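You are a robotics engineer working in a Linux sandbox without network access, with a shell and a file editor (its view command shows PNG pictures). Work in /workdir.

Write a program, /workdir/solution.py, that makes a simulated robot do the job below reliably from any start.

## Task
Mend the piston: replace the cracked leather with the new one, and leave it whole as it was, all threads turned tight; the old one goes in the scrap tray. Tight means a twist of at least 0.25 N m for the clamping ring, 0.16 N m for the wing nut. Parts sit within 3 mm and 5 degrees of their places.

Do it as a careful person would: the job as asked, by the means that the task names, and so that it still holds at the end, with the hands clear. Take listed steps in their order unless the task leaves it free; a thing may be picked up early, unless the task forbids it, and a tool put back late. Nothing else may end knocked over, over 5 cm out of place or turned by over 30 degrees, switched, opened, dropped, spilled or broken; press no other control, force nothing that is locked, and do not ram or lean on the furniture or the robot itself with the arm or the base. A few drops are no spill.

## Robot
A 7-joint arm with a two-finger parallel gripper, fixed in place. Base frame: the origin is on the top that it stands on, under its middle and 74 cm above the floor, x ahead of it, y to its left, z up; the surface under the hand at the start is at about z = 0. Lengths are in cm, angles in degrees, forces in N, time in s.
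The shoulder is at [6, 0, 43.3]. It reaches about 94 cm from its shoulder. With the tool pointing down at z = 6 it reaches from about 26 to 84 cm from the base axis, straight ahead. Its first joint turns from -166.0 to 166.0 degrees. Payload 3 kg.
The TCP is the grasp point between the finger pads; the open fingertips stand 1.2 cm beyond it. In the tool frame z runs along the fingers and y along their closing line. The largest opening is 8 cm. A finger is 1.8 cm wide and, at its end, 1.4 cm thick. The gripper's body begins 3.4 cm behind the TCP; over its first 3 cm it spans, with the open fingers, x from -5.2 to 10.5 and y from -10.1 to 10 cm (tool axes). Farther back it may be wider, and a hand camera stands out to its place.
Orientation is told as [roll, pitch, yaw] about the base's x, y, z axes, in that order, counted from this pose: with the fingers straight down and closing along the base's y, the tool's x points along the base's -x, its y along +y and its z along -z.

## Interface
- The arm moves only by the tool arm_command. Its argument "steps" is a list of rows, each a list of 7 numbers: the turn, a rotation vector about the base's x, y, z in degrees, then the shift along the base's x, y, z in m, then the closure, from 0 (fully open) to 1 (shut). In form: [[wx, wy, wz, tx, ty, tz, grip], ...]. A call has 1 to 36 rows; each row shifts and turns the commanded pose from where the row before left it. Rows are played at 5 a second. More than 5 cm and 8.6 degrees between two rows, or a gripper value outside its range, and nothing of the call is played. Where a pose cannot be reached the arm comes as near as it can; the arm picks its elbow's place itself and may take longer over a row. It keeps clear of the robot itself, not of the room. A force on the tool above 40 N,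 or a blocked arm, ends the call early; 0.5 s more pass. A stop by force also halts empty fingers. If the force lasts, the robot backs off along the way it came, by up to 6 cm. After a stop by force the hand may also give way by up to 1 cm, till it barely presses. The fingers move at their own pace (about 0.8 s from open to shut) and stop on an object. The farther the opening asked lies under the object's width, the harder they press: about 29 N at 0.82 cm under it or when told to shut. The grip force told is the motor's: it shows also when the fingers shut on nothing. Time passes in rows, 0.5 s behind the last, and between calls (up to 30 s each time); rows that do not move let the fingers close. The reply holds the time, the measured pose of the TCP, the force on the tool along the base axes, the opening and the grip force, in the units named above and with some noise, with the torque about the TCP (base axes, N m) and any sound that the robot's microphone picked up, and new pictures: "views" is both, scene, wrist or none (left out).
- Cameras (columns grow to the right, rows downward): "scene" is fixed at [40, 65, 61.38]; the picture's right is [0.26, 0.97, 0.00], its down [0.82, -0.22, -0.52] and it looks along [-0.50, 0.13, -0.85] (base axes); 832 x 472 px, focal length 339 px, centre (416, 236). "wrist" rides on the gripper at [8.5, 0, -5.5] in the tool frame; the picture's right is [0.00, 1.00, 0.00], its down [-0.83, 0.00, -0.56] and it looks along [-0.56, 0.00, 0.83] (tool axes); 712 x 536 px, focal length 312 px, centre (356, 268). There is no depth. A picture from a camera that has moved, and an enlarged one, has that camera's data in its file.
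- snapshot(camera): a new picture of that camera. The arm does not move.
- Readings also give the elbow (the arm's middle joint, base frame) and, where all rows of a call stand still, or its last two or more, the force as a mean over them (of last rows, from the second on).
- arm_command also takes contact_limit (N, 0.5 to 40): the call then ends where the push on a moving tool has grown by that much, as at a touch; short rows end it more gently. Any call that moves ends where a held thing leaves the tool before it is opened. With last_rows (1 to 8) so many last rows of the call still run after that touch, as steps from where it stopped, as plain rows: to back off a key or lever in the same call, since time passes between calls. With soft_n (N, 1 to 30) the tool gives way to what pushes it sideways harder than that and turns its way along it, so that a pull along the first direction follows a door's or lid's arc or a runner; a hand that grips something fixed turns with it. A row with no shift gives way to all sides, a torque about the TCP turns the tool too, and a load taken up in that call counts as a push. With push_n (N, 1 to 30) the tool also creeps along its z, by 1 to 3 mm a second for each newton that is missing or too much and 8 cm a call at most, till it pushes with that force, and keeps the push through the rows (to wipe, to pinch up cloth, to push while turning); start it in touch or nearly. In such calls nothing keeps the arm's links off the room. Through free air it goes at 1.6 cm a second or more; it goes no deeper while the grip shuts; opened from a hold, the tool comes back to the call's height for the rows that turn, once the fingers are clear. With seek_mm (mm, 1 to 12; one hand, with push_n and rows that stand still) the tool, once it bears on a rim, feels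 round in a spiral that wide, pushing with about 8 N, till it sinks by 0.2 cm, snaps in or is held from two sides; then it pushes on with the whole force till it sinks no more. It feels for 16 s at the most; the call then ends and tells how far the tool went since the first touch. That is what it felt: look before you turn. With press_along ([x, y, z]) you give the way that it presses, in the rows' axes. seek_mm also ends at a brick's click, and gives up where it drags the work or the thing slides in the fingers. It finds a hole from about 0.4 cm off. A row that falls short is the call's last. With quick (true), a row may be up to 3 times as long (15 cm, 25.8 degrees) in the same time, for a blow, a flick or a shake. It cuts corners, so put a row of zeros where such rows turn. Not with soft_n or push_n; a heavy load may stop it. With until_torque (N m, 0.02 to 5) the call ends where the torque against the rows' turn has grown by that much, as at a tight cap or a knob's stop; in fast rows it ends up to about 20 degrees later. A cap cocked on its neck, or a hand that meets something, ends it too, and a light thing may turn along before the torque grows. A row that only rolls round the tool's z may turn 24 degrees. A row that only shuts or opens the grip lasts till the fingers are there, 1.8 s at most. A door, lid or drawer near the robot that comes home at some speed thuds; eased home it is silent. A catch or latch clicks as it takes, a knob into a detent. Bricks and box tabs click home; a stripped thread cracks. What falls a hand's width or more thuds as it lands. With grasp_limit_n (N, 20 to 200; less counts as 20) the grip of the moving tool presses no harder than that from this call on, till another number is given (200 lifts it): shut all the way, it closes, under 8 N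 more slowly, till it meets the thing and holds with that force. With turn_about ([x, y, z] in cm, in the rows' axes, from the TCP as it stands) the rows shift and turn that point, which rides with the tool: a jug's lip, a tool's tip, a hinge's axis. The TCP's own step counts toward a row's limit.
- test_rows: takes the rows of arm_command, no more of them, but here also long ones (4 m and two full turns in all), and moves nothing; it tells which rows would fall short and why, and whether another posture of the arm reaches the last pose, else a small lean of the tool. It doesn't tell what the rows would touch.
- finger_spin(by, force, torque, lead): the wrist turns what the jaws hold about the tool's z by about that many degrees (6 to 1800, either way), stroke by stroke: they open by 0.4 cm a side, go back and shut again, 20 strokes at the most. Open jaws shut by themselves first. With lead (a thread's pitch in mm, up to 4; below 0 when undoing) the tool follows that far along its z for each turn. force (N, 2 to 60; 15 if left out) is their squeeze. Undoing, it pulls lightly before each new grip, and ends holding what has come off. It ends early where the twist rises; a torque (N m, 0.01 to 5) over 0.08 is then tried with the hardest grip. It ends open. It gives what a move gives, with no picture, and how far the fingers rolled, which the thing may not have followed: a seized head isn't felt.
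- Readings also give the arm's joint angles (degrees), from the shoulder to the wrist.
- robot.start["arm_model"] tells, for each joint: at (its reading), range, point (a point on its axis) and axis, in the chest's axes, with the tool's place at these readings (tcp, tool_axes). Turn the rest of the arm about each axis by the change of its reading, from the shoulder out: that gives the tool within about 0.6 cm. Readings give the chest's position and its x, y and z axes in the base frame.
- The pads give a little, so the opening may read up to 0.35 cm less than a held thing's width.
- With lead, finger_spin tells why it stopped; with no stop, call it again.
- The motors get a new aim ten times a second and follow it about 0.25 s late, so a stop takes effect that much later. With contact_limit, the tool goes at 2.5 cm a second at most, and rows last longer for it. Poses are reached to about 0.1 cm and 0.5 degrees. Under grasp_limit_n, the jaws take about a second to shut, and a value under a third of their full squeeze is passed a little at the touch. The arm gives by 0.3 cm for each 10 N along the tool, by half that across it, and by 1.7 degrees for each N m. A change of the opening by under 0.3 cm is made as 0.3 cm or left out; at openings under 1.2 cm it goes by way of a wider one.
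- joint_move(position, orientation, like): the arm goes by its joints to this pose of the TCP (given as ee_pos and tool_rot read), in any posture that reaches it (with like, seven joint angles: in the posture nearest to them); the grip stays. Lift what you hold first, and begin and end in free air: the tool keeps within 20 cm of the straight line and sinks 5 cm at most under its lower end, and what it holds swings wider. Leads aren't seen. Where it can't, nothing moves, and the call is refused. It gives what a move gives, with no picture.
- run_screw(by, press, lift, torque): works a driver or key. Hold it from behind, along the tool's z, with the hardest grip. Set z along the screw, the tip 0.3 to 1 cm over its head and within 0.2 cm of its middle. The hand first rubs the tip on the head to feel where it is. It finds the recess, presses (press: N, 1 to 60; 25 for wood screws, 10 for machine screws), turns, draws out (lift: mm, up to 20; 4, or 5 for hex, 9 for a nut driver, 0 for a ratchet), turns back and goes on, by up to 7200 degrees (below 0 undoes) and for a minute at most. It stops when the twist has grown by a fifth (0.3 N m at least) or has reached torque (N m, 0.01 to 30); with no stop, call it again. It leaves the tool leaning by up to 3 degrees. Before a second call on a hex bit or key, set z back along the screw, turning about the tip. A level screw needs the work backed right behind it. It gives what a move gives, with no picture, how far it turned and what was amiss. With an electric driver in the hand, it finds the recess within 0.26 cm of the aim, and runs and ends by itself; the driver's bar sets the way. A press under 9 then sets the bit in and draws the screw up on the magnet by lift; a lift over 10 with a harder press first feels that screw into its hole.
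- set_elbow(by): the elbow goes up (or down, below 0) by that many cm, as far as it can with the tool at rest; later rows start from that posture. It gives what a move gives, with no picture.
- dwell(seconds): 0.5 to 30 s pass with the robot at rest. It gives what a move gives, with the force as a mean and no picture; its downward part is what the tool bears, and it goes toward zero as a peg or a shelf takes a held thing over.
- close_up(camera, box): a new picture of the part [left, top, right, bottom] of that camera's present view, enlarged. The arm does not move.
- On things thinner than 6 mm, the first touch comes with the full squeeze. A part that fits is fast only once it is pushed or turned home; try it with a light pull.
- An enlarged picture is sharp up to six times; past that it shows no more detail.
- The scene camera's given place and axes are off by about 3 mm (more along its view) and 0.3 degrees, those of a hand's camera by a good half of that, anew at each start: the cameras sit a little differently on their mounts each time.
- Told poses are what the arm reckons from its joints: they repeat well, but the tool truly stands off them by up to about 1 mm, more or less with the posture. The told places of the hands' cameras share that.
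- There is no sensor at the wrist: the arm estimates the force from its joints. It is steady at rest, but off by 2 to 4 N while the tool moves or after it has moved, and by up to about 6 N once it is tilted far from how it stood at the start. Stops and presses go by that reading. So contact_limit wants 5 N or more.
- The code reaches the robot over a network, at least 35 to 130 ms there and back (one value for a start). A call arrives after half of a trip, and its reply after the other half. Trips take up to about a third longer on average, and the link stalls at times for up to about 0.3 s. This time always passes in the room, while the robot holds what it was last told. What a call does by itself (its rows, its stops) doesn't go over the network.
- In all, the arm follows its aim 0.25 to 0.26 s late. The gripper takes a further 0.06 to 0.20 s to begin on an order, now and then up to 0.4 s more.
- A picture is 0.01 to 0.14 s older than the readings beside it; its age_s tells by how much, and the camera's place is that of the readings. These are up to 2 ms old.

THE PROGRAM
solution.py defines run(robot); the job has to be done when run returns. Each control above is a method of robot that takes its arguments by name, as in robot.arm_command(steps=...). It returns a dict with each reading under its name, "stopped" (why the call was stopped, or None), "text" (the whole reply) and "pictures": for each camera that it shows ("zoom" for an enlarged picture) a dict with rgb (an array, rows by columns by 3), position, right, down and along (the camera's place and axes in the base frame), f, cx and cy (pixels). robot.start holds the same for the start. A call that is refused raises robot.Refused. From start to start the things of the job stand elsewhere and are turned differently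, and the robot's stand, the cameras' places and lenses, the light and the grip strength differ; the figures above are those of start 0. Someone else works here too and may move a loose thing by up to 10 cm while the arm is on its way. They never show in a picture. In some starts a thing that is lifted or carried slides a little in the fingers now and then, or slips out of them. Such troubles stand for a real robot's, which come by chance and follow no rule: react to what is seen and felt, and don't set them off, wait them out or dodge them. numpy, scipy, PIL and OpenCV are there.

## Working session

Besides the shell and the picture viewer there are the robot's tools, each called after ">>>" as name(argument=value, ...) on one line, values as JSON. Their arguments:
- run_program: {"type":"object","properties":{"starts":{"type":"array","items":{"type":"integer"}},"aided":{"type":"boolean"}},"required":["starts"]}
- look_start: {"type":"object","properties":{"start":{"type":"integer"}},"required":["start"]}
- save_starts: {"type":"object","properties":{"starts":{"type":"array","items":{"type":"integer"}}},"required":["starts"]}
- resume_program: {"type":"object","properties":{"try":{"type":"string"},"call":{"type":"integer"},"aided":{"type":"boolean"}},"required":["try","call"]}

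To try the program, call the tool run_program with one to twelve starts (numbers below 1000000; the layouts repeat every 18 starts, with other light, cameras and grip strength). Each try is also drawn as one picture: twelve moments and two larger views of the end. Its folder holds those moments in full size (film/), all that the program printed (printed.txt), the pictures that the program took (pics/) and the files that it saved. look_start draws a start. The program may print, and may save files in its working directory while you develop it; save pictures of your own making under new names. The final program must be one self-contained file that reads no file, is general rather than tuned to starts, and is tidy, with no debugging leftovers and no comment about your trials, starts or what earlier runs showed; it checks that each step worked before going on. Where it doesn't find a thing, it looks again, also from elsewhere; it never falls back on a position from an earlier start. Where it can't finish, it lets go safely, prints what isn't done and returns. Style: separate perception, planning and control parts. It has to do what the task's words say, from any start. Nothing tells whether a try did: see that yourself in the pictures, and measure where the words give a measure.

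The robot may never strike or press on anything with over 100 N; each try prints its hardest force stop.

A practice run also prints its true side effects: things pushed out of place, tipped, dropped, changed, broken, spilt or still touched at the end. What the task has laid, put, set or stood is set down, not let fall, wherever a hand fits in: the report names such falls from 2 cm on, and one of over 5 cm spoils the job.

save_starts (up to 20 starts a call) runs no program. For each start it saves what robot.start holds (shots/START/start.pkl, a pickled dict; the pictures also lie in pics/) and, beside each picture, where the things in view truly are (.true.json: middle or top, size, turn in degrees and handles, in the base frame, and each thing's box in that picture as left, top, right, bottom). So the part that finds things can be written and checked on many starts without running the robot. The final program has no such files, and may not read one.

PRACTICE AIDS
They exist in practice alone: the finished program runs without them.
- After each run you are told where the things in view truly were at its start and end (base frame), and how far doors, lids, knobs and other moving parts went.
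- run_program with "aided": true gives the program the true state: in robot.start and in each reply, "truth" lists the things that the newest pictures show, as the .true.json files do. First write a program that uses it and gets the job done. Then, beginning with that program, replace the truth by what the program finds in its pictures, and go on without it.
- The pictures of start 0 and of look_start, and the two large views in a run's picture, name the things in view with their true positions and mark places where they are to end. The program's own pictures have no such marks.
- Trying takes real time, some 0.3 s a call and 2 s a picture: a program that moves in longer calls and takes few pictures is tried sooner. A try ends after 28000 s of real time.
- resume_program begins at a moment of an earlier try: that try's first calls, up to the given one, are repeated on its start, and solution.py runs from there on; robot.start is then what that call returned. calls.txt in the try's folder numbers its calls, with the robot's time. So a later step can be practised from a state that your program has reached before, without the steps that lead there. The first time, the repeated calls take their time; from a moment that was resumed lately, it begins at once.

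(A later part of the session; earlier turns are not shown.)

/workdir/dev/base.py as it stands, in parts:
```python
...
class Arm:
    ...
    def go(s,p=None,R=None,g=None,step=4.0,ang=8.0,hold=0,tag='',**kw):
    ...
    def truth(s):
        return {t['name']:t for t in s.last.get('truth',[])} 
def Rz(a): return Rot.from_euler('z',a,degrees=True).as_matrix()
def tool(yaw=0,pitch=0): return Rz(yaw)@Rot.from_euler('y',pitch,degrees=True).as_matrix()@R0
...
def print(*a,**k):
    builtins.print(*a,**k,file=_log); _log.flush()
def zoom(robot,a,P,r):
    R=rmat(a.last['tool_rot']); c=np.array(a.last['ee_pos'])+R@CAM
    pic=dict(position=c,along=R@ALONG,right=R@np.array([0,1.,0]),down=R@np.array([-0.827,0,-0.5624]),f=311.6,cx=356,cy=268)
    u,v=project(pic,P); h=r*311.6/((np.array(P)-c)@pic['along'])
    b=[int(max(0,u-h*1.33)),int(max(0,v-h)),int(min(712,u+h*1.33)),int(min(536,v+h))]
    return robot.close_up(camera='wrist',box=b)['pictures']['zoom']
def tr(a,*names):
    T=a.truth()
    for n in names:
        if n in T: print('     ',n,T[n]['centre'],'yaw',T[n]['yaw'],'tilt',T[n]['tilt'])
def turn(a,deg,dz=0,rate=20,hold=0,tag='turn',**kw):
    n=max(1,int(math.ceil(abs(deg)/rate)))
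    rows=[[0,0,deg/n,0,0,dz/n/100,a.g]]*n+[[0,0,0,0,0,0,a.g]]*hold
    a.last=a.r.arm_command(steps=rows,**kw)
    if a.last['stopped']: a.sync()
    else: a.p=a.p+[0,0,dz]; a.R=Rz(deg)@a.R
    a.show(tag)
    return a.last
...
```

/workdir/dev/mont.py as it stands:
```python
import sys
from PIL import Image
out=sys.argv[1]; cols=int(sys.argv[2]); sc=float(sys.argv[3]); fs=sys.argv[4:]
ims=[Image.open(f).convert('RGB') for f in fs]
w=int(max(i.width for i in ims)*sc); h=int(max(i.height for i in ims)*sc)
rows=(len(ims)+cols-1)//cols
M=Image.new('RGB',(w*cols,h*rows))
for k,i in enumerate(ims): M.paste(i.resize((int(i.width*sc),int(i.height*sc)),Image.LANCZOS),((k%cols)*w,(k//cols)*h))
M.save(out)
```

```bash
cd /workdir/runs/008_start5; grep -v "^ t" log.txt | cut -c1-150; tail -2 calls.txt; cd pics;  python3 /workdir/dev/mont.py /workdir/pics/m.png 3 0.6 $(ls *zoom.png | tail -5)
```

```text
palm 25 t 361.2 [52.63, 23.09, 7.6] [-0.1, 25.0, -0.1] F [-0.8, 0.5, -0.7] M [-0.04, -0.08, -0.06] w 8.0 0.1 STOP stopped in row 26: the force on the 
[2.5, 45.9, 21.1, 110.7, -8.5, 49.6, 27.6]
palm 32 t 372.6 [52.13, 23.03, 7.65] [0.2, 32.0, 0.0] F [-1.1, 0.0, -0.4] M [0.14, -0.09, -0.01] w 8.0 0.2 STOP stopped in row 31: the force on the to
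[1.7, 48.7, 21.9, 105.9, -6.1, 58.3, 25.6]
palm 40 t 385.2 [51.58, 22.98, 7.69] [-0.2, 39.8, -0.2] F [-1.1, -0.1, -1.4] M [0.18, -0.03, 0.03] w 8.0 0.0 STOP stopped in row 36: the force on the 
[1.5, 52.5, 22.3, 99.6, -4.3, 68.3, 24.7]
palm 50 t 399.9 [50.93, 22.99, 7.69] [0.3, 50.1, 0.4] F [-2.7, 0.1, -1.3] M [0.06, -0.07, -0.01] w 8.0 0.1 STOP stopped in row 8: the force on the too
[1.7, 58.4, 22.4, 90.7, -2.0, 81.2, 23.3]
table 30 t 411.8 [45.05, -7.99, 1.52] [-0.1, 30.0, 0.0] F [-2.5, 0.5, -0.7] M [-0.03, -0.08, 0.12] w 6.02 0.0 STOP stopped in row 28: the force on the
table 40 t 421.6 [44.98, -7.96, 1.52] [-0.1, 40.0, -0.1] F [-1.7, 0.0, -0.6] M [0.1, 0.01, 0.0] w 6.02 0.0 STOP stopped in row 28: the force on the to
table 50 t 431.5 [44.98, -8.02, 1.48] [0.0, 50.0, -0.1] F [-2.4, 1.1, -1.1] M [0.13, -0.09, 0.09] w 6.02 0.0 STOP stopped in row 28: the force on the 
table 60 t 439.8 [45.02, -7.99, 2.24] [0.2, 59.9, 0.5] F [-3.4, 0.5, -0.8] M [0.16, -0.09, 0.06] w 6.02 0.1 STOP stopped in row 20: the force on the t
at t 448.9 [66.39, 19.34, 1.68] [0.2, 40.2, -60.0] F [-2.4, 0.4, 0.6] M [0.08, -0.21, -0.1] w 8.0 0.0  
[-3.4, 66.4, 15.7, 82.2, 27.3, 53.7, 44.9]
grip t 450.9 [66.39, 19.34, 1.68] [0.2, 40.2, -60.0] F [-2.4, 0.4, 0.7] M [0.07, -0.19, -0.09] w 5.73 26.6  
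      new leather [66.2, 19.6, 0.9] yaw -71.0 tilt 0
      new leather [66.3, 19.6, 16.8] yaw -71.0 tilt 0
      new leather [51.9, 22.9, 15.9] yaw -12.0 tilt 0
on t 462.3 [52.35, 22.94, 7.79] [0.1, 40.1, -0.3] F [-1.3, 0.6, -2.0] M [0.02, 0.06, 0.04] w 5.73 27.2 STOP stopped in row 33: the force on the tool c
      new leather [52.0, 22.9, 7.0] yaw -12.0 tilt 0
      new leather [52.0, 22.9, 6.9] yaw -12.0 tilt 0
      new leather [52.0, 22.9, 6.9] yaw -12.0 tilt 0
267 466.6 s arm_command
268 466.7 s close_up
```

View /workdir/pics/m.png

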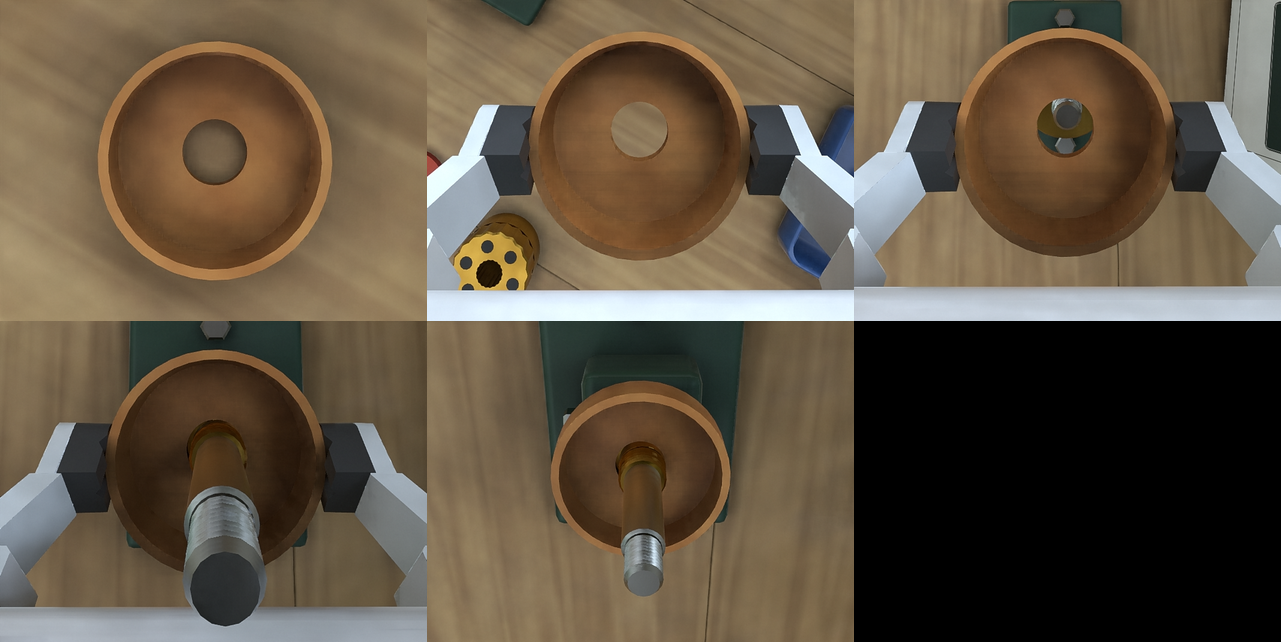

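```bash
cd /workdir; cat > dev/e8.py <<'EOF'
def mean_m(robot,a,n=6):
    M=[]
    for i in range(n):
        r=robot.dwell(seconds=0.5); M.append(r['moment'])
    print('   meanM',np.round(np.mean(M,0),3),'sd',np.round(np.std(M,0),3)); return np.mean(M,0)
def run(robot):
    a=Arm(robot); a.g=0
    P=np.array([52,23,0.])
    a.go([64,5,19],tool(0)); a.go([64,5,10]); zoom(robot,a,[64,5,1.5],4)
    a.go([64,5,3.05],hold=1); a.go(g=1,hold=2,grasp_limit_n=50,tag='grip')
    a.go([64,5,18]); a.go(P+[0,0,18],tool(180)if 0 else tool(0)); turn(a,180,hold=2); tr(a,'clamping ring'); zoom(robot,a,a.p-[0,0,1],4)
    a.go(P+[0,0,9.9],step=0.3,contact_limit=6,hold=1,tag='down'); tr(a,'clamping ring')
    a.go(hold=2); mean_m(robot,a); print(robot.dwell(seconds=3)['text'])
    a.go(a.p-[0,0,0.1],hold=2)
    for k in range(14):
        if k: a.go(g=1,hold=2,grasp_limit_n=50,tag='grip')
        r=turn(a,-180,-0.1,rate=6,hold=0,until_torque=0.25); tr(a,'clamping ring')
        if r['stopped']: print(r['text']); mean_m(robot,a); break
        if k<3:
            a.go(a.p+[0,0,0.3],hold=3,tag='pull'); a.go(a.p-[0,0,0.3],tag='back')
        a.go(g=0.15,tag='open')
        turn(a,180,10.2-a.p[2],tag='return')
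    for i in range(4):
        turn(a,-1,hold=1); mean_m(robot,a); tr(a,'clamping ring')
    a.go(g=0.15,tag='open'); mean_m(robot,a); tr(a,'clamping ring')
EOF
cat dev/base.py dev/e8.py > solution.py
```

```text
(no output)
```

>>> resume_program(try="008_start5", call=267, aided=true)

```text
start 5: the program ran to its end; ended at 566 s after 67 calls; force stops 0; side effects: none; picture: runs/009_start5/film.png
truly, at the start (base frame, cm): new leather middle [66.3, 19.7, 0.9], turned -71.0 degrees; valve rubber middle [52.0, 23.0, 9.4], turned 0.0 degrees; valve weight middle [52.0, 23.0, 10.4], turned 0.0 degrees; clamping ring middle [52.0, 23.0, 7.8], turned 0.0 degrees; wing nut middle [52.0, 23.0, 13.0], turned 0.0 degrees; cracked leather middle [52.0, 23.0, 6.9], turned 0.0 degrees; pist scrap top [86.0, 20.5, 0.4], turned 1.0 degrees; leaflet middle [37.6, 45.7, 13.3], turned -8.0 degrees; parts rest middle [25.0, 20.0, 1.1], turned 0.0 degrees
truly, at the end (base frame, cm): new leather middle [52.0, 23.0, 6.9], turned -21.0 degrees; valve rubber middle [56.0, 5.0, 0.3], turned 0.0 degrees; valve weight middle [48.1, 5.0, 0.8], turned 0.0 degrees; clamping ring middle [52.0, 23.0, 8.5], turned 41.0 degrees; wing nut middle [40.0, 4.9, 1.2], turned -179.0 degrees; cracked leather middle [86.2, 20.2, 1.3], turned 0.0 degrees; pist scrap top [86.1, 20.3, 0.4], turned 1.0 degrees; leaflet middle [37.6, 45.7, 13.3], turned -8.0 degrees; parts rest middle [25.0, 20.0, 1.1], turned 0.0 degrees; scrap tray middle [86.1, 20.3, 1.3], turned 1.0 degrees; pump barrel middle [82.0, 56.0, 11.0], turned 0.0 degrees
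```

```bash
cd /workdir/runs/009_start5; grep -v "^ t\|^open\|^return\|^back\|chest\|elbow" log.txt | cut -c1-250; tail -2 calls.txt
```

```text
grip t 473.9 [63.97, 5.07, 2.97] [0.0, 0.1, 0.0] F [-0.3, -1.0, -0.2] M [0.11, 0.15, -0.04] w 4.9 34.9  
turn t 480.0 [52.01, 23.06, 17.99] [0.0, 0.2, -179.8] F [-0.6, -0.3, -2.5] M [-0.07, 0.11, 0.08] w 4.9 34.9  
      clamping ring [51.9, 23.0, 16.4] yaw 7.0 tilt 0
down t 485.9 [51.91, 23.09, 10.66] [0.1, 0.2, -179.9] F [0.5, -1.3, -2.5] M [0.2, 0.23, 0.04] w 4.9 35.0 STOP stopped in row 26: the force on the tool changed by as much as was asked; the commanded pose now lies on the row's line, as far along as the
      clamping ring [51.8, 23.1, 9.1] yaw 7.0 tilt 1
   meanM [0.21  0.24  0.057] sd [0.017 0.01  0.012]
t: 497.1
ee_pos: [51.93, 23.1, 10.7]
tool_rot: [0.0, 0.2, -179.9]
contact_force: [0.4, -1.3, -2.6]
mean force: [0.44, -1.4, -2.55]
moment: [0.21, 0.25, 0.04]
gripper_width: 4.9
grasp_force: 34.9
joint angles: [-16.2, 41.3, 36.9, 127.2, -55.3, 28.9, -115.4]
turn t 504.8 [51.92, 23.1, 10.52] [-0.1, 0.2, 0.5] F [-0.5, -1.2, -2.9] M [-0.04, 0.09, 0.1] w 4.9 34.8  
      clamping ring [52.0, 23.1, 9.0] yaw -172.0 tilt 1
pull t 506.2 [51.95, 23.09, 10.86] [-0.1, 0.3, 0.4] F [-0.1, -0.6, -2.8] M [0.02, 0.05, -0.02] w 4.9 35.0  
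grip t 512.3 [51.93, 22.99, 10.31] [0.1, 0.1, -179.9] F [-1.9, -1.8, 0.7] M [-0.05, 0.2, -0.03] w 4.9 35.2  
turn t 522.2 [52.05, 23.07, 10.23] [0.2, 0.0, 37.7] F [-0.2, -2.2, -0.6] M [0.11, 0.11, 0.08] w 4.9 35.0 STOP stopped in row 25: the torque grew by the amount asked; the commanded pose is now the measured one
      clamping ring [52.0, 23.0, 8.5] yaw 45.0 tilt 0
t: 522.2
ee_pos: [52.05, 23.07, 10.23]
tool_rot: [0.2, 0.0, 37.7]
contact_force: [-0.2, -2.2, -0.6]
moment: [0.11, 0.11, 0.08]
gripper_width: 4.9
grasp_force: 35.0
joint angles: [11.1, 33.7, 12.3, 130.2, -21.9, 18.0, 4.6]
joints allow a turn about the tool's z of: [170.0, -240.0]
stopped in row 25: the torque grew by the amount asked; the commanded pose is now the measured one
   meanM [0.098 0.112 0.058] sd [0.009 0.011 0.013]
turn t 529.6 [52.05, 23.07, 10.22] [0.2, 0.0, 37.0] F [-0.1, -0.8, -0.8] M [0.0, 0.15, 0.1] w 4.9 34.7  
   meanM [-0.043  0.132  0.115] sd [0.005 0.023 0.008]
      clamping ring [52.0, 23.0, 8.5] yaw 44.0 tilt 0
turn t 537.0 [52.06, 23.07, 10.22] [0.2, 0.0, 36.0] F [-0.6, -1.1, -0.7] M [-0.1, 0.12, 0.14] w 4.9 34.9  
   meanM [-0.078  0.13   0.125] sd [0.011 0.008 0.008]
      clamping ring [52.0, 23.0, 8.5] yaw 43.0 tilt 0
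turn t 544.4 [52.06, 23.07, 10.22] [0.2, 0.0, 35.0] F [-0.3, -0.8, -0.1] M [-0.12, 0.1, 0.1] w 4.9 34.6  
   meanM [-0.102  0.115  0.07 ] sd [0.007 0.01  0.012]
      clamping ring [52.0, 23.0, 8.5] yaw 42.0 tilt 0
turn t 551.7 [52.06, 23.06, 10.22] [0.2, 0.0, 34.0] F [-0.8, -0.3, -0.1] M [-0.12, 0.01, -0.01] w 4.9 34.7  
   meanM [-0.117  0.022 -0.015] sd [0.009 0.012 0.01 ]
      clamping ring [52.0, 23.0, 8.5] yaw 41.0 tilt 0
   meanM [-0.13   0.017  0.   ] sd [0.017 0.007 0.01 ]
      clamping ring [52.0, 23.0, 8.5] yaw 41.0 tilt 0
333 564.6 s dwell
334 565.7 s dwell
```

```bash
cd /workdir; cat >> dev/base.py <<'EOF'
def mean_m(robot,a,n=3):
    M=[]
    for i in range(n):
        r=robot.dwell(seconds=0.5); M.append(r['moment'])
    return np.round(np.mean(M,0),3)
EOF
cat > dev/e9.py <<'EOF'
def run(robot):
    a=Arm(robot); a.g=0.15
    P=np.array([52,23,0.])
    a.go(P+[0,0,10.2],tool(34))
    turn(a,146)
    for k in range(14):
        a.go(g=1,hold=2,grasp_limit_n=50,tag='grip')
        r=turn(a,-180,-0.1,rate=10,hold=0,until_torque=0.4); tr(a,'clamping ring')
        if r['stopped']: print(mean_m(robot,a)); break
        a.go(g=0.15,tag='open')
        turn(a,180,10.2-a.p[2],tag='return')
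    a.go(g=0.15,tag='open'); print(mean_m(robot,a)); tr(a,'clamping ring')
    a.go(g=1,hold=2,grasp_limit_n=50,tag='grip')
    for i in range(12):
        turn(a,3,hold=1); print(mean_m(robot,a)); tr(a,'clamping ring')
    for i in range(18):
        turn(a,-3,hold=1); print(mean_m(robot,a)); tr(a,'clamping ring')
    a.go(g=0.15,tag='open'); print(mean_m(robot,a)); tr(a,'clamping ring')
EOF
cat dev/base.py dev/e9.py > solution.py
```

```text
(no output)
```

>>> resume_program(try="009_start5", call=334, aided=true)

```text
start 5: the program ran to its end; ended at 789 s after 172 calls; force stops 3, the hardest at 40 N; side effects: none; picture: runs/010_start5/film.png
truly, at the start (base frame, cm): new leather middle [66.3, 19.7, 0.9], turned -71.0 degrees; valve rubber middle [52.0, 23.0, 9.4], turned 0.0 degrees; valve weight middle [52.0, 23.0, 10.4], turned 0.0 degrees; clamping ring middle [52.0, 23.0, 7.8], turned 0.0 degrees; wing nut middle [52.0, 23.0, 13.0], turned 0.0 degrees; cracked leather middle [52.0, 23.0, 6.9], turned 0.0 degrees; pist scrap top [86.0, 20.5, 0.4], turned 1.0 degrees; leaflet middle [37.6, 45.7, 13.3], turned -8.0 degrees; parts rest middle [25.0, 20.0, 1.1], turned 0.0 degrees
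truly, at the end (base frame, cm): new leather middle [52.0, 23.0, 6.8], turned -21.0 degrees; valve rubber middle [56.0, 5.0, 0.3], turned 0.0 degrees; valve weight middle [48.1, 5.0, 0.8], turned 0.0 degrees; clamping ring middle [52.0, 23.0, 7.8], turned 174.0 degrees; wing nut middle [40.0, 4.9, 1.2], turned -179.0 degrees; cracked leather middle [86.2, 20.2, 1.3], turned 0.0 degrees; pist scrap top [86.1, 20.3, 0.4], turned 1.0 degrees; leaflet middle [37.6, 45.7, 13.3], turned -8.0 degrees; parts rest middle [25.0, 20.0, 1.1], turned 0.0 degrees; scrap tray middle [86.1, 20.3, 1.3], turned 1.0 degrees; pump barrel middle [82.0, 56.0, 11.0], turned 0.0 degrees
```

```bash
cd /workdir/runs/010_start5; grep -v "^ t\|^return\|^back\|chest\|elbow" log.txt | awk '{ if ($0 ~ /^(turn|open|grip)/) printf "\n%s", $0; else printf " | %s", $0}' | sed 's/clamping ring//; s/  */ /g; s/ t [0-9.]* / /' | cut -c1-220; tail -2 calls.txt
```

```text
turn [52.07, 23.01, 10.19] [0.1, 0.1, -179.6] F [0.6, 0.1, -0.6] M [-0.04, 0.13, 0.09] w 6.78 0.0 
grip [51.95, 23.03, 10.17] [0.1, 0.1, 179.9] F [0.3, 0.0, -0.7] M [-0.01, 0.14, -0.07] w 4.83 35.2 
turn [52.02, 23.0, 10.08] [0.1, -0.1, -0.3] F [-0.9, -0.8, 2.6] M [0.03, 0.04, 0.02] w 4.78 33.1 | [52.0, 23.0, 8.4] yaw -136.0 tilt 0
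open [52.0, 22.98, 10.05] [0.0, 0.0, 0.0] F [-0.5, -0.7, 0.2] M [0.02, 0.11, 0.06] w 6.78 0.0 
grip [51.99, 23.0, 10.11] [-0.2, -0.1, -179.8] F [0.1, 0.7, 0.4] M [-0.12, 0.11, -0.03] w 4.78 34.9 
turn [52.02, 23.0, 9.99] [-0.1, -0.1, -0.1] F [-0.3, 0.0, 0.9] M [0.01, 0.23, 0.0] w 4.78 34.4 | [52.0, 23.0, 8.3] yaw 44.0 tilt 0
open [52.02, 23.0, 9.99] [0.0, -0.2, -0.3] F [-0.9, -0.2, 1.8] M [-0.09, 0.02, 0.03] w 6.78 0.2 
grip [52.06, 23.0, 10.0] [-0.3, 0.1, 6.3] F [-0.1, -0.7, 0.2] M [0.08, 0.07, -0.05] w 4.88 34.8 
turn [51.93, 22.93, 9.97] [-0.4, -0.1, -142.2] F [-10.4, -4.0, 4.8] M [0.07, 0.12, 0.11] w 4.78 31.7 | [52.0, 23.0, 8.2] yaw -97.0 tilt 0
open [51.93, 22.94, 9.97] [-0.4, -0.1, -142.3] F [-0.4, -0.3, 0.4] M [-0.03, 0.03, 0.04] w 6.78 0.1 
grip [52.02, 23.02, 9.98] [-0.5, -0.1, -129.2] F [-0.9, 1.8, 3.8] M [-0.09, -0.01, 0.02] w 4.93 34.5 
turn [52.02, 23.01, 9.97] [-0.6, -0.2, -141.8] F [-1.3, 1.0, 0.6] M [-0.07, 0.02, -0.02] w 4.93 34.8 | [52.0, 23.0, 8.2] yaw -110.0 tilt 0
open [52.04, 22.96, 9.97] [-0.6, -0.2, -141.8] F [-0.6, -0.2, 0.4] M [-0.02, -0.05, -0.06] w 6.83 0.1 
grip [52.05, 23.03, 10.25] [-0.1, 0.0, 38.4] F [-1.6, 2.3, 2.0] M [-0.06, 0.14, -0.03] w 4.91 35.0 
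turn [51.96, 22.95, 10.16] [-0.2, -0.2, -142.3] F [-1.5, -1.6, 2.3] M [0.3, 0.47, 0.0] w 4.91 35.2 | [52.0, 23.0, 8.1] yaw 69.0 tilt 0
open [51.96, 22.93, 10.16] [-0.2, -0.2, -142.7] F [0.4, -0.2, 1.2] M [0.01, 0.19, 0.05] w 6.82 0.0 
grip [52.02, 23.04, 10.12] [-0.2, -0.1, 38.3] F [1.6, -1.2, 3.1] M [0.04, 0.07, -0.04] w 4.93 34.9 
turn [51.97, 22.97, 10.01] [-0.2, -0.1, -142.1] F [-4.2, 0.5, 2.3] M [-0.08, 0.41, 0.05] w 4.93 34.7 | [52.0, 23.0, 8.0] yaw -112.0 tilt 0
open [51.96, 22.98, 10.0] [-0.2, -0.2, -142.4] F [-0.6, 0.4, 0.7] M [-0.02, 0.01, 0.09] w 6.83 0.1 
grip [52.03, 23.01, 10.02] [-0.3, 0.0, 38.3] F [0.5, 0.5, 0.7] M [-0.18, 0.1, 0.13] w 4.93 34.9 
turn [51.98, 22.96, 9.99] [-0.3, -0.2, -142.2] F [-4.5, -0.4, 4.1] M [-0.26, -0.1, 0.15] w 4.91 34.4 | [52.0, 23.0, 7.9] yaw 68.0 tilt 0
open [51.98, 22.96, 9.99] [-0.3, -0.2, -142.4] F [0.7, -0.1, -0.2] M [-0.01, 0.1, 0.07] w 6.82 0.1 
grip [52.06, 23.03, 9.96] [-0.2, -0.2, -124.1] F [0.7, 0.2, -0.1] M [-0.17, -0.14, 0.06] w 4.82 35.1 
turn [52.07, 23.02, 9.96] [-0.2, -0.3, -141.5] F [0.1, -0.4, 0.5] M [0.1, 0.42, -0.04] w 4.8 34.5 | [52.0, 23.0, 7.9] yaw 51.0 tilt 0
open [52.08, 23.02, 9.96] [-0.2, -0.3, -141.5] F [0.5, -0.4, 0.4] M [-0.09, 0.19, -0.03] w 6.8 0.0 
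grip [52.08, 23.04, 10.32] [-0.3, -0.1, 38.5] F [0.7, 0.4, 0.4] M [-0.31, -0.24, -0.08] w 4.78 34.9 
turn [51.97, 22.97, 10.21] [-0.2, -0.2, -141.7] F [-3.6, -2.7, 3.2] M [-0.05, 0.16, 0.1] w 4.77 34.0 | [52.0, 23.0, 7.8] yaw -128.0 tilt 0
open [51.96, 22.98, 10.21] [-0.2, -0.3, -141.9] F [0.5, -0.3, -0.2] M [0.03, 0.22, 0.09] w 6.75 0.1 
grip [52.06, 23.03, 10.23] [-0.3, 0.0, 38.4] F [1.3, -1.0, 0.0] M [0.29, 0.43, 0.06] w 4.77 35.1 
turn [52.06, 22.95, 10.19] [-0.2, -0.1, -19.5] F [-0.2, -2.0, -0.3] M [0.43, -0.06, -0.33] w 4.77 35.1 STOP stopped in row 8: the torque grew by the amount asked; the commanded pose is now the measured one | [52.0, 23.0,
open [52.06, 22.95, 10.2] [-0.3, -0.2, -18.6] F [0.4, -1.5, -0.4] M [0.1, 0.08, 0.03] w 6.75 0.0 | [0.14 0.053 0.047] | [52.0, 23.0, 7.8] yaw 175.0 tilt 0
grip [52.06, 22.95, 10.19] [-0.3, -0.2, -18.6] F [0.1, -1.2, 0.0] M [-0.01, 0.1, -0.11] w 4.77 34.9 
turn [52.06, 22.95, 10.19] [-0.4, -0.2, -16.6] F [-0.1, -1.0, -0.6] M [0.44, 0.03, -0.49] w 4.77 34.3 | [ 0.017 0.137 -0.173] | [52.0, 23.0, 7.8] yaw 177.0 tilt 0
turn [52.05, 22.96, 10.2] [-0.4, -0.2, -13.0] F [-0.6, 0.3, -0.1] M [0.04, 0.04, -0.27] w 4.77 34.9 | [-0.08 -0.017 -0.183] | [52.0, 23.0, 7.8] yaw -179.0 tilt 0
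turn [52.05, 22.96, 10.2] [-0.4, -0.1, -9.9] F [-0.1, -0.5, -0.4] M [0.12, 0.16, 0.16] w 4.77 34.9 | [0.053 0.1 0.02 ] | [52.0, 23.0, 7.8] yaw -175.0 tilt 0
turn [52.05, 22.97, 10.2] [-0.4, -0.2, -7.0] F [0.0, -0.8, -0.1] M [0.11, 0.22, 0.04] w 4.77 34.6 | [0.033 0.133 0.133] | [52.0, 23.0, 7.8] yaw -173.0 tilt 0
turn [52.05, 22.97, 10.2] [-0.4, -0.2, -3.9] F [0.3, 0.3, -0.2] M [-0.04, -0.03, 0.02] w 4.77 34.9 | [-0.053 0.027 0.043] | [52.0, 23.0, 7.8] yaw -169.0 tilt 0
turn [52.05, 22.97, 10.2] [-0.4, -0.2, -0.7] F [-0.2, 0.6, 0.0] M [-0.12, 0.04, -0.03] w 4.77 35.1 | [-0.047 0.06 -0.047] | [52.0, 23.0, 7.8] yaw -166.0 tilt 0
turn [52.05, 22.98, 10.2] [-0.4, -0.1, 2.3] F [1.1, 0.4, 0.2] M [-0.08, 0.19, -0.02] w 4.77 35.3 | [-0.127 0.297 0.003] | [52.0, 23.0, 7.8] yaw -163.0 tilt 0
turn [52.05, 22.98, 10.21] [-0.4, -0.1, 5.5] F [-0.5, -0.6, 1.0] M [0.01, 0.17, 0.05] w 4.77 34.7 | [0.063 0.11 0.11 ] | [52.0, 23.0, 7.8] yaw -160.0 tilt 0
turn [52.05, 22.98, 10.21] [-0.4, -0.1, 8.2] F [0.3, 0.6, -0.2] M [-0.01, -0.02, 0.07] w 4.77 34.5 | [-0.04 0.077 0.04 ] | [52.0, 23.0, 7.8] yaw -157.0 tilt 0
turn [52.05, 22.99, 10.21] [-0.4, -0.1, 11.3] F [0.5, -1.5, -0.2] M [0.22, 0.07, 0.09] w 4.77 35.1 | [ 0.223 -0.037 0.15 ] | [52.0, 23.0, 7.8] yaw -154.0 tilt 0
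turn [52.05, 22.99, 10.21] [-0.4, -0.1, 14.4] F [1.3, -1.3, 0.3] M [0.07, 0.37, -0.05] w 4.77 35.4 | [0.06 0.193 0.007] | [52.0, 23.0, 7.8] yaw -151.0 tilt 0
turn [52.05, 22.99, 10.21] [-0.4, -0.1, 17.0] F [0.6, -1.3, 0.2] M [0.18, 0.35, -0.03] w 4.77 34.6 | [0.077 0.18 0.003] | [52.0, 23.0, 7.8] yaw -148.0 tilt 0
turn [52.05, 22.99, 10.21] [-0.4, -0.1, 14.2] F [0.5, -1.3, -0.1] M [0.17, 0.22, -0.1] w 4.77 34.9 | [ 0.177 0.163 -0.033] | [52.0, 23.0, 7.8] yaw -151.0 tilt 0
turn [52.05, 22.99, 10.21] [-0.4, -0.1, 11.4] F [0.4, -0.2, 0.1] M [-0.02, 0.22, 0.16] w 4.77 35.0 | [0.013 0.247 0.14 ] | [52.0, 23.0, 7.8] yaw -154.0 tilt 0
turn [52.05, 22.98, 10.21] [-0.3, -0.1, 8.2] F [-0.6, -0.6, -1.4] M [0.04, 0.16, -0.05] w 4.77 35.2 | [ 0.07 0.07 -0.03] | [52.0, 23.0, 7.8] yaw -157.0 tilt 0
turn [52.05, 22.98, 10.21] [-0.3, -0.1, 5.5] F [-1.2, -0.4, -0.1] M [0.03, 0.1, 0.02] w 4.77 34.9 | [-0.087 -0.07 0.017] | [52.0, 23.0, 7.8] yaw -160.0 tilt 0
turn [52.05, 22.98, 10.21] [-0.3, -0.1, 2.4] F [0.4, -1.2, -0.6] M [0.17, 0.27, -0.03] w 4.77 34.7 | [ 0.073 0.153 -0.013] | [52.0, 23.0, 7.8] yaw -163.0 tilt 0
turn [52.05, 22.97, 10.2] [-0.3, -0.1, -0.8] F [0.3, -1.8, -0.6] M [0.36, 0.3, 0.03] w 4.77 34.2 | [0.137 0.09 0.06 ] | [52.0, 23.0, 7.8] yaw -166.0 tilt 0
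turn [52.05, 22.97, 10.2] [-0.3, -0.1, -3.6] F [1.0, -0.7, -0.4] M [-0.03, 0.14, -0.01] w 4.77 34.6 | [0.073 0.187 0.013] | [52.0, 23.0, 7.8] yaw -169.0 tilt 0
turn [52.05, 22.96, 10.2] [-0.3, -0.1, -6.7] F [-0.1, -1.0, 0.7] M [0.12, 0.28, 0.06] w 4.77 34.8 | [ 0.143 0.197 -0.053] | [52.0, 23.0, 7.8] yaw -172.0 tilt 0
turn [52.05, 22.96, 10.2] [-0.3, -0.1, -9.6] F [-0.9, -0.7, -0.1] M [-0.04, 0.05, 0.17] w 4.77 35.2 | [0.037 0.083 0.123] | [52.0, 23.0, 7.8] yaw -175.0 tilt 0
turn [52.05, 22.96, 10.2] [-0.3, -0.1, -12.3] F [-1.0, -0.6, -0.1] M [-0.04, 0.03, 0.19] w 4.77 34.6 | [0.073 0.01 0.203] | [52.0, 23.0, 7.8] yaw -178.0 tilt 0
turn [52.05, 22.95, 10.2] [-0.3, -0.1, -15.1] F [0.8, -0.4, 0.6] M [-0.07, 0.22, 0.51] w 4.77 35.0 | [0.067 0.247 0.277] | [52.0, 23.0, 7.8] yaw 180.0 tilt 0
turn [52.05, 22.95, 10.2] [-0.3, -0.1, -17.7] F [0.3, -1.4, 1.6] M [-0.01, 0.19, 0.59] w 4.77 34.9 | [-0.153 0.323 0.147] | [52.0, 23.0, 7.8] yaw 178.0 tilt 0
turn [52.04, 22.96, 10.2] [-0.3, 0.0, -20.3] F [-0.8, -1.0, 0.9] M [-0.06, 0.03, 0.82] w 4.77 35.2 | [-0.16 0.113 0.637] | [52.0, 23.0, 7.8] yaw 176.0 tilt 0
turn [52.04, 22.95, 10.2] [-0.3, 0.0, -23.2] F [-0.6, -1.7, 0.0] M [0.05, 0.02, 0.86] w 4.8 35.4 | [ 0.13 -0.043 0.507] | [52.0, 23.0, 7.8] yaw 175.0 tilt 0
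turn [52.02, 22.95, 10.2] [-0.3, 0.0, -26.4] F [-0.4, -1.4, -0.1] M [-0.03, 0.05, 0.71] w 4.83 35.0 | [-0.26 0.207 0.223] | [52.0, 23.0, 7.8] yaw 175.0 tilt 0
turn [52.02, 22.96, 10.2] [-0.3, 0.0, -29.5] F [-0.5, -1.8, -0.4] M [0.11, 0.04, 0.7] w 4.86 35.4 | [-0.23 0.307 0.123] | [52.0, 23.0, 7.8] yaw 174.0 tilt 0
turn [52.07, 22.93, 10.19] [-0.3, 0.1, -32.5] F [-0.3, -1.6, 0.6] M [-0.06, 0.18, 0.58] w 4.9 34.9 | [0.087 0.08 0.37 ] | [52.0, 23.0, 7.8] yaw 174.0 tilt 0
turn [52.05, 22.94, 10.19] [-0.3, 0.1, -35.6] F [-0.5, -1.3, 0.0] M [0.1, -0.02, 0.53] w 4.9 35.4 | [-0.1 0.187 0.18 ] | [52.0, 23.0, 7.8] yaw 174.0 tilt 0
open [52.03, 22.96, 10.18] [-0.5, -0.3, -36.5] F [-0.3, -0.5, 0.7] M [0.01, 0.06, 0.09] w 6.8 0.0 | [0. 0.067 0.08 ] | [52.0, 23.0, 7.8] yaw 174.0 tilt 0
505 787.6 s dwell
506 788.7 s dwell
```

```bash
cd /workdir; cat >> dev/base.py <<'EOF'
def settle(a,p,R=None,n=2):
    p=np.array(p,float); R=a.R if R is None else R
    a.go(p,R,hold=1)
    for i in range(n):
        e=p-np.array(a.last['ee_pos'])
        if np.abs(e).max()<0.04: break
        a.p=np.array(a.last['ee_pos']); a.go(p,hold=1)
def sweep(robot,a,name,steps):
    for s in steps:
        a.last=robot.arm_command(steps=[[0,0,s,0,0,0,a.g]]); a.R=Rz(s)@a.R
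        l=a.last; T=a.truth()[name]
        m=mean_m(robot,a,2)
        print('S',l['tool_rot'][2],'part',T['yaw'],T['centre'][2],'Mz',l['moment'][2],m[2],'Mxy',l['moment'][:2],'Fz',l['contact_force'][2],'w',l['gripper_width'],l['stopped'] or '',[x for x in l['text'].split('\n') if 'sound' in x or 'crack' in x] or '')
EOF
cat > dev/e10.py <<'EOF'
def run(robot):
    a=Arm(robot); a.g=0.15
    P=np.array([52,23,0.])
    a.go(P+[0,0,11],tool(0)); settle(a,P+[0,0,10.2])
    a.go(g=1,hold=2,grasp_limit_n=50,tag='grip')
    sweep(robot,a,'clamping ring',[0,0]+[2]*12+[-2]*20)
    a.go(g=0.15,tag='open'); print(mean_m(robot,a))
EOF
cat dev/base.py dev/e10.py > solution.py
```

```text
(no output)
```

>>> resume_program(try="005_start5", call=124, aided=true)

```text
start 5: the program ran to its end; ended at 315 s after 111 calls; force stops 0; side effects: none; picture: runs/011_start5/film.png
truly, at the start (base frame, cm): new leather middle [66.3, 19.7, 0.9], turned -71.0 degrees; valve rubber middle [52.0, 23.0, 9.4], turned 0.0 degrees; valve weight middle [52.0, 23.0, 10.4], turned 0.0 degrees; clamping ring middle [52.0, 23.0, 7.8], turned 0.0 degrees; wing nut middle [52.0, 23.0, 13.0], turned 0.0 degrees; cracked leather middle [52.0, 23.0, 6.9], turned 0.0 degrees; pist scrap top [86.0, 20.5, 0.4], turned 1.0 degrees; leaflet middle [37.6, 45.7, 13.3], turned -8.0 degrees; parts rest middle [25.0, 20.0, 1.1], turned 0.0 degrees
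truly, at the end (base frame, cm): new leather middle [66.3, 19.7, 0.9], turned -71.0 degrees; valve rubber middle [56.0, 5.0, 0.3], turned 0.0 degrees; valve weight middle [48.1, 5.0, 0.8], turned 0.0 degrees; clamping ring middle [52.0, 23.0, 7.8], turned 0.0 degrees; wing nut middle [40.0, 4.9, 1.2], turned -179.0 degrees; cracked leather middle [52.0, 23.0, 6.9], turned 0.0 degrees; pist scrap top [86.0, 20.5, 0.4], turned 1.0 degrees; leaflet middle [37.6, 45.7, 13.3], turned -8.0 degrees; parts rest middle [25.0, 20.0, 1.1], turned 0.0 degrees; scrap tray middle [86.0, 20.5, 1.3], turned 1.0 degrees; pump barrel middle [82.0, 56.0, 11.0], turned 0.0 degrees
```

```bash
cd /workdir; cut -c1-150 runs/011_start5/log.txt; cat > dev/e11.py <<'EOF'
def run(robot):
    a=Arm(robot); a.g=0.15
    P=np.array([52,23,0.])
    a.go([40,23,32],tool(0))
    a.go(P+[0,0,20],tool(90));turn(a,90); settle(a,P+[0,0,13.2])
    a.go(g=1,hold=2,grasp_limit_n=50,tag='grip')
    sweep(robot,a,'wing nut',[0,0]+[3]*6+[-3]*10+[-5]*22)
    a.go(g=0.15,tag='open'); print(mean_m(robot,a))
EOF
cat dev/base.py dev/e11.py > solution.py
```

```text
 t 206.2 [51.95, 23.0, 10.96] [-0.2, 0.1, 0.3] F [0.1, -0.2, -0.3] M [-0.02, 0.08, 0.03] w 6.75 0.0  
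 t 207.2 [51.95, 23.03, 10.17] [-0.2, 0.1, 0.3] F [-1.0, 0.0, 0.6] M [0.07, -0.02, 0.12] w 6.75 0.1  
 t 208.1 [51.98, 22.94, 10.16] [-0.2, 0.1, 0.3] F [-0.9, 0.0, 0.1] M [0.02, 0.04, 0.07] w 6.75 0.1  
 t 209.1 [52.02, 23.09, 10.15] [-0.2, 0.1, 0.3] F [-1.0, 0.7, -1.1] M [-0.01, 0.06, 0.03] w 6.75 0.1  
grip t 211.4 [52.04, 23.02, 10.18] [-0.2, 0.1, 0.3] F [-0.6, -0.1, -0.8] M [0.38, -0.01, 0.15] w 4.9 35.5  
S 0.3 part 0.0 7.8 Mz -0.13 0.22 Mxy [-0.38, 0.02] Fz -0.8 w 4.9  
S 0.3 part 0.0 7.8 Mz 0.28 0.09 Mxy [0.31, -0.02] Fz -0.8 w 4.9  
S 2.0 part 2.0 7.8 Mz -0.15 -0.09 Mxy [-0.38, -0.05] Fz -0.4 w 4.9  
S 3.9 part 4.0 7.8 Mz -0.03 0.005 Mxy [0.07, 0.14] Fz 0.2 w 4.9  
S 6.2 part 6.0 7.8 Mz 0.13 0.08 Mxy [0.1, 0.03] Fz 0.2 w 4.9  
S 8.3 part 8.0 7.8 Mz -0.14 -0.075 Mxy [-0.06, 0.03] Fz 2.1 w 4.9  
S 10.1 part 10.0 7.8 Mz -0.02 0.035 Mxy [0.17, 0.01] Fz 3.0 w 4.9  
S 12.3 part 12.0 7.8 Mz 0.02 0.015 Mxy [-0.17, 0.0] Fz 3.9 w 4.9  
S 14.3 part 14.0 7.8 Mz 0.16 0.17 Mxy [0.14, 0.04] Fz 3.1 w 4.9  
S 16.1 part 16.0 7.8 Mz 0.11 0.08 Mxy [-0.39, -0.05] Fz 3.8 w 4.9  
S 18.2 part 18.0 7.8 Mz 0.08 0.175 Mxy [0.01, 0.02] Fz 3.6 w 4.9  
S 20.4 part 20.0 7.8 Mz 0.1 0.06 Mxy [0.31, 0.16] Fz 2.9 w 4.9  
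S 22.2 part 22.0 7.8 Mz -0.03 0.04 Mxy [0.24, 0.06] Fz 2.6 w 4.9  
S 24.1 part 24.0 7.8 Mz 0.06 -0.01 Mxy [-0.29, 0.05] Fz 2.9 w 4.9  
S 22.6 part 22.0 7.8 Mz -0.03 -0.07 Mxy [0.22, 0.13] Fz 1.9 w 4.9  
S 20.4 part 20.0 7.8 Mz -0.02 0.03 Mxy [0.13, 0.07] Fz 0.6 w 4.9  
S 18.4 part 18.0 7.8 Mz 0.13 0.11 Mxy [0.11, 0.03] Fz -0.8 w 4.9  
S 16.5 part 16.0 7.8 Mz 0.1 0.095 Mxy [-0.23, -0.1] Fz 0.9 w 4.9  
S 14.3 part 14.0 7.8 Mz -0.11 -0.075 Mxy [-0.17, 0.1] Fz 1.0 w 4.9  
S 12.3 part 12.0 7.8 Mz -0.1 -0.035 Mxy [0.25, 0.02] Fz 0.1 w 4.9  
S 10.3 part 10.0 7.8 Mz -0.12 -0.075 Mxy [-0.17, 0.07] Fz 1.1 w 4.9  
S 8.3 part 8.0 7.8 Mz -0.01 0.04 Mxy [-0.21, -0.02] Fz -0.2 w 4.9  
S 6.3 part 6.0 7.8 Mz 0.04 0.065 Mxy [-0.18, 0.03] Fz 3.4 w 4.9  
S 4.8 part 4.0 7.8 Mz 0.2 0.085 Mxy [0.02, -0.06] Fz 0.4 w 4.9  
S 2.5 part 3.0 7.8 Mz 0.17 -0.075 Mxy [0.19, -0.06] Fz -1.0 w 4.9  
S 0.4 part 2.0 7.8 Mz 0.07 -0.185 Mxy [0.06, 0.07] Fz 2.4 w 4.9  
S -1.2 part 2.0 7.8 Mz 0.16 0.03 Mxy [0.07, 0.01] Fz 0.4 w 4.88  
S -3.9 part 2.0 7.8 Mz 0.05 -0.01 Mxy [-0.04, -0.02] Fz -0.3 w 4.86  
S -5.6 part 3.0 7.8 Mz -0.05 -0.095 Mxy [0.16, 0.18] Fz 3.7 w 4.83  
S -7.7 part 3.0 7.8 Mz 0.11 0.055 Mxy [0.24, -0.01] Fz 2.8 w 4.82  
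S -9.6 part 3.0 7.8 Mz 0.12 -0.05 Mxy [0.07, 0.05] Fz 0.4 w 4.78  
S -11.4 part 3.0 7.8 Mz 0.21 -0.035 Mxy [0.0, 0.07] Fz 1.9 w 4.77  
S -13.2 part 2.0 7.8 Mz 0.07 0.07 Mxy [-0.39, 0.16] Fz 0.8 w 4.77  
S -15.1 part 0.0 7.8 Mz 0.39 0.09 Mxy [-0.14, 0.09] Fz 1.5 w 4.77  
open t 312.1 [52.04, 23.03, 10.19] [-0.2, 0.2, -15.9] F [-0.2, -0.7, -0.5] M [0.08, 0.0, 0.06] w 6.77 0.1  
[0.077 0.007 0.05 ]
```

>>> run_program(starts=[5], aided=true)

```text
start 5: the program ran to its end; ended at 136 s after 131 calls; force stops 0; side effects: none; picture: runs/012_start5/film.png
truly, at the start (base frame, cm): new leather middle [66.3, 19.7, 0.9], turned -71.0 degrees; valve rubber middle [52.0, 23.0, 9.4], turned 0.0 degrees; valve weight middle [52.0, 23.0, 10.4], turned 0.0 degrees; clamping ring middle [52.0, 23.0, 7.8], turned 0.0 degrees; wing nut middle [52.0, 23.0, 13.0], turned 0.0 degrees; cracked leather middle [52.0, 23.0, 6.9], turned 0.0 degrees; pist scrap top [86.0, 20.5, 0.4], turned 1.0 degrees; leaflet middle [37.6, 45.7, 13.3], turned -8.0 degrees; parts rest middle [25.0, 20.0, 1.1], turned 0.0 degrees
truly, at the end (base frame, cm): new leather middle [66.3, 19.7, 0.9], turned -71.0 degrees; valve rubber middle [52.0, 23.0, 9.4], turned 0.0 degrees; valve weight middle [52.0, 23.0, 10.4], turned 0.0 degrees; clamping ring middle [52.0, 23.0, 7.8], turned 0.0 degrees; wing nut middle [52.0, 23.0, 13.0], turned 0.0 degrees; cracked leather middle [52.0, 23.0, 6.9], turned 0.0 degrees; pist scrap top [86.0, 20.5, 0.4], turned 1.0 degrees; leaflet middle [37.6, 45.7, 13.3], turned -8.0 degrees; parts rest middle [25.0, 20.0, 1.1], turned 0.0 degrees; scrap tray middle [86.0, 20.5, 1.3], turned 1.0 degrees
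```

```bash
cd /workdir; grep "^S\|^open\|^\[" runs/012_start5/log.txt | cut -c1-150
```

```text
S 179.8 part 0.0 13.0 Mz 0.0 0.0 Mxy [-0.07, -0.03] Fz -0.4 w 1.94  
S 179.8 part 0.0 13.0 Mz 0.0 -0.01 Mxy [-0.09, -0.02] Fz -0.5 w 1.94  
S -177.7 part 1.0 13.0 Mz -0.19 -0.17 Mxy [-0.01, -0.02] Fz -0.3 w 1.94  
S -174.4 part 4.0 13.0 Mz -0.19 -0.135 Mxy [-0.13, -0.01] Fz 0.0 w 1.94  
S -171.4 part 7.0 13.0 Mz -0.24 -0.205 Mxy [0.06, 0.05] Fz 0.4 w 1.94  
S -168.3 part 10.0 13.0 Mz -0.14 -0.1 Mxy [0.13, -0.03] Fz 0.3 w 1.94  
S -165.5 part 12.0 13.0 Mz -0.12 -0.075 Mxy [0.05, -0.04] Fz -0.8 w 1.94  
S -162.5 part 15.0 13.0 Mz -0.02 -0.015 Mxy [0.09, -0.09] Fz -0.5 w 1.94  
S -164.6 part 15.0 13.0 Mz 0.24 0.19 Mxy [0.23, 0.0] Fz -0.5 w 1.94  
S -167.7 part 12.0 13.0 Mz 0.25 0.21 Mxy [0.02, 0.11] Fz 0.2 w 1.94  
S -170.8 part 10.0 13.0 Mz 0.3 0.27 Mxy [0.0, 0.13] Fz 0.0 w 1.94  
S -173.5 part 8.0 13.0 Mz 0.22 0.19 Mxy [0.05, 0.02] Fz -0.1 w 1.94  
S -176.5 part 5.0 13.0 Mz 0.28 0.27 Mxy [0.19, 0.12] Fz 1.2 w 1.94  
S -179.5 part 2.0 13.0 Mz 0.31 0.275 Mxy [0.1, 0.04] Fz 0.1 w 1.94  
S 177.6 part 0.0 13.0 Mz 0.34 0.305 Mxy [0.13, 0.04] Fz -0.1 w 1.94  
S 174.9 part 0.0 13.0 Mz 0.33 0.34 Mxy [0.09, 0.02] Fz 0.7 w 1.95  
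S 171.6 part 0.0 13.0 Mz 0.37 0.415 Mxy [0.14, 0.11] Fz -0.5 w 1.98  
S 168.6 part 0.0 13.0 Mz 0.35 0.34 Mxy [0.04, 0.13] Fz -0.9 w 2.0  
S 163.4 part 0.0 13.0 Mz 0.22 0.19 Mxy [0.19, 0.01] Fz -0.1 w 2.02  
S 158.3 part 0.0 13.0 Mz 0.21 0.205 Mxy [0.02, 0.1] Fz -0.4 w 2.02  
S 153.3 part 0.0 13.0 Mz 0.07 0.055 Mxy [-0.09, 0.12] Fz 0.0 w 1.98  
S 147.9 part 0.0 13.0 Mz 0.1 0.04 Mxy [0.19, 0.04] Fz -0.8 w 1.95  
S 143.4 part 0.0 13.0 Mz 0.37 0.36 Mxy [0.06, 0.09] Fz -0.2 w 1.95  
S 140.3 part 0.0 13.0 Mz 1.25 1.245 Mxy [-0.06, -0.04] Fz -0.7 w 1.98  
S 136.5 part 0.0 13.0 Mz 2.07 2.07 Mxy [0.13, 0.04] Fz -0.1 w 2.18  
S 132.1 part 0.0 13.0 Mz 2.45 2.48 Mxy [0.06, 0.08] Fz -0.3 w 2.48  
S 128.4 part -1.0 13.0 Mz 3.09 3.055 Mxy [0.28, 0.06] Fz 0.2 w 2.77  
S 124.6 part -1.0 13.0 Mz 3.82 3.815 Mxy [0.22, -0.01] Fz -3.5 w 3.12  
S 121.6 part -1.0 13.0 Mz 4.79 4.805 Mxy [0.12, 0.2] Fz -4.2 w 3.44  
S 118.5 part -1.0 13.0 Mz 5.74 5.725 Mxy [0.11, 0.01] Fz -0.2 w 3.76  
S 115.0 part -1.0 13.0 Mz 8.17 7.945 Mxy [0.07, 0.19] Fz -2.0 w 4.14  
S 101.6 part 0.0 13.0 Mz 0.61 0.705 Mxy [-0.23, 0.23] Fz -0.8 w 3.39  
S 93.1 part 0.0 13.0 Mz 0.72 0.71 Mxy [-0.08, 0.23] Fz -1.4 w 3.34  
S 87.7 part 0.0 13.0 Mz 0.16 0.14 Mxy [0.05, 0.15] Fz 1.0 w 1.66 stopped in row 1: the held thing left the tool; the commanded pose is now the measure
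S 82.4 part 1.0 13.0 Mz 0.0 0.0 Mxy [-0.1, 0.13] Fz -0.1 w 0.0 stopped in row 1: the held thing left the tool; the commanded pose is now the measured 
S 77.6 part 1.0 13.0 Mz 0.1 0.095 Mxy [0.05, -0.01] Fz 1.0 w 0.0  
S 72.6 part 1.0 13.0 Mz 0.09 0.085 Mxy [0.0, -0.03] Fz -0.3 w 0.0  
S 67.6 part 1.0 13.0 Mz 0.15 0.17 Mxy [0.06, 0.06] Fz 0.9 w 0.0  
S 62.8 part 1.0 13.0 Mz 0.13 0.155 Mxy [0.09, 0.0] Fz 0.9 w 0.0  
S 57.6 part 1.0 13.0 Mz 0.08 0.08 Mxy [0.02, 0.18] Fz 0.2 w 0.0  
open t 132.3 [51.55, 21.09, 13.11] [0.7, 0.2, 57.5] F [-0.5, 0.5, 0.3] M [-0.01, 0.04, 0.04] w 6.83 0.0  
[-0.027  0.047  0.057]
```

```bash
cd /workdir; cat > dev/e10.py <<'EOF'
def run(robot):
    a=Arm(robot); a.g=0.1
    P=np.array([52,23,0.])
    a.go(P+[0,0,18],tool(0,40)); a.go(P+[0,0,11]); settle(a,P+[0.1,0,9.45],n=0)
    a.go(g=1,hold=2,grasp_limit_n=50,tag='grip'); zoom(robot,a,P+[0,0,9],4)
    sweep(robot,a,'clamping ring',[0,0]+[2]*5+[4]*3+[-4]*3+[-2]*14+[2]*10)
    a.go(g=0.15,tag='open'); print(mean_m(robot,a))
EOF
cat dev/base.py dev/e10.py > solution.py
```

```text
(no output)
```

>>> resume_program(try="005_start5", call=124, aided=true)

```text
start 5: the program ran to its end; ended at 322 s after 120 calls; force stops 0; side effects: none; picture: runs/013_start5/film.png
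truly, at the start (base frame, cm): new leather middle [66.3, 19.7, 0.9], turned -71.0 degrees; valve rubber middle [52.0, 23.0, 9.4], turned 0.0 degrees; valve weight middle [52.0, 23.0, 10.4], turned 0.0 degrees; clamping ring middle [52.0, 23.0, 7.8], turned 0.0 degrees; wing nut middle [52.0, 23.0, 13.0], turned 0.0 degrees; cracked leather middle [52.0, 23.0, 6.9], turned 0.0 degrees; pist scrap top [86.0, 20.5, 0.4], turned 1.0 degrees; leaflet middle [37.6, 45.7, 13.3], turned -8.0 degrees; parts rest middle [25.0, 20.0, 1.1], turned 0.0 degrees
truly, at the end (base frame, cm): new leather middle [66.3, 19.7, 0.9], turned -71.0 degrees; valve rubber middle [56.0, 5.0, 0.3], turned 0.0 degrees; valve weight middle [48.1, 5.0, 0.8], turned 0.0 degrees; clamping ring middle [52.0, 23.0, 7.8], turned 17.0 degrees; wing nut middle [40.0, 4.9, 1.2], turned -179.0 degrees; cracked leather middle [52.0, 23.0, 6.9], turned 0.0 degrees; pist scrap top [86.0, 20.5, 0.4], turned 1.0 degrees; leaflet middle [37.6, 45.7, 13.3], turned -8.0 degrees; parts rest middle [25.0, 20.0, 1.1], turned 0.0 degrees; scrap tray middle [86.0, 20.5, 1.3], turned 1.0 degrees; pump barrel middle [82.0, 56.0, 11.0], turned 0.0 degrees
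```

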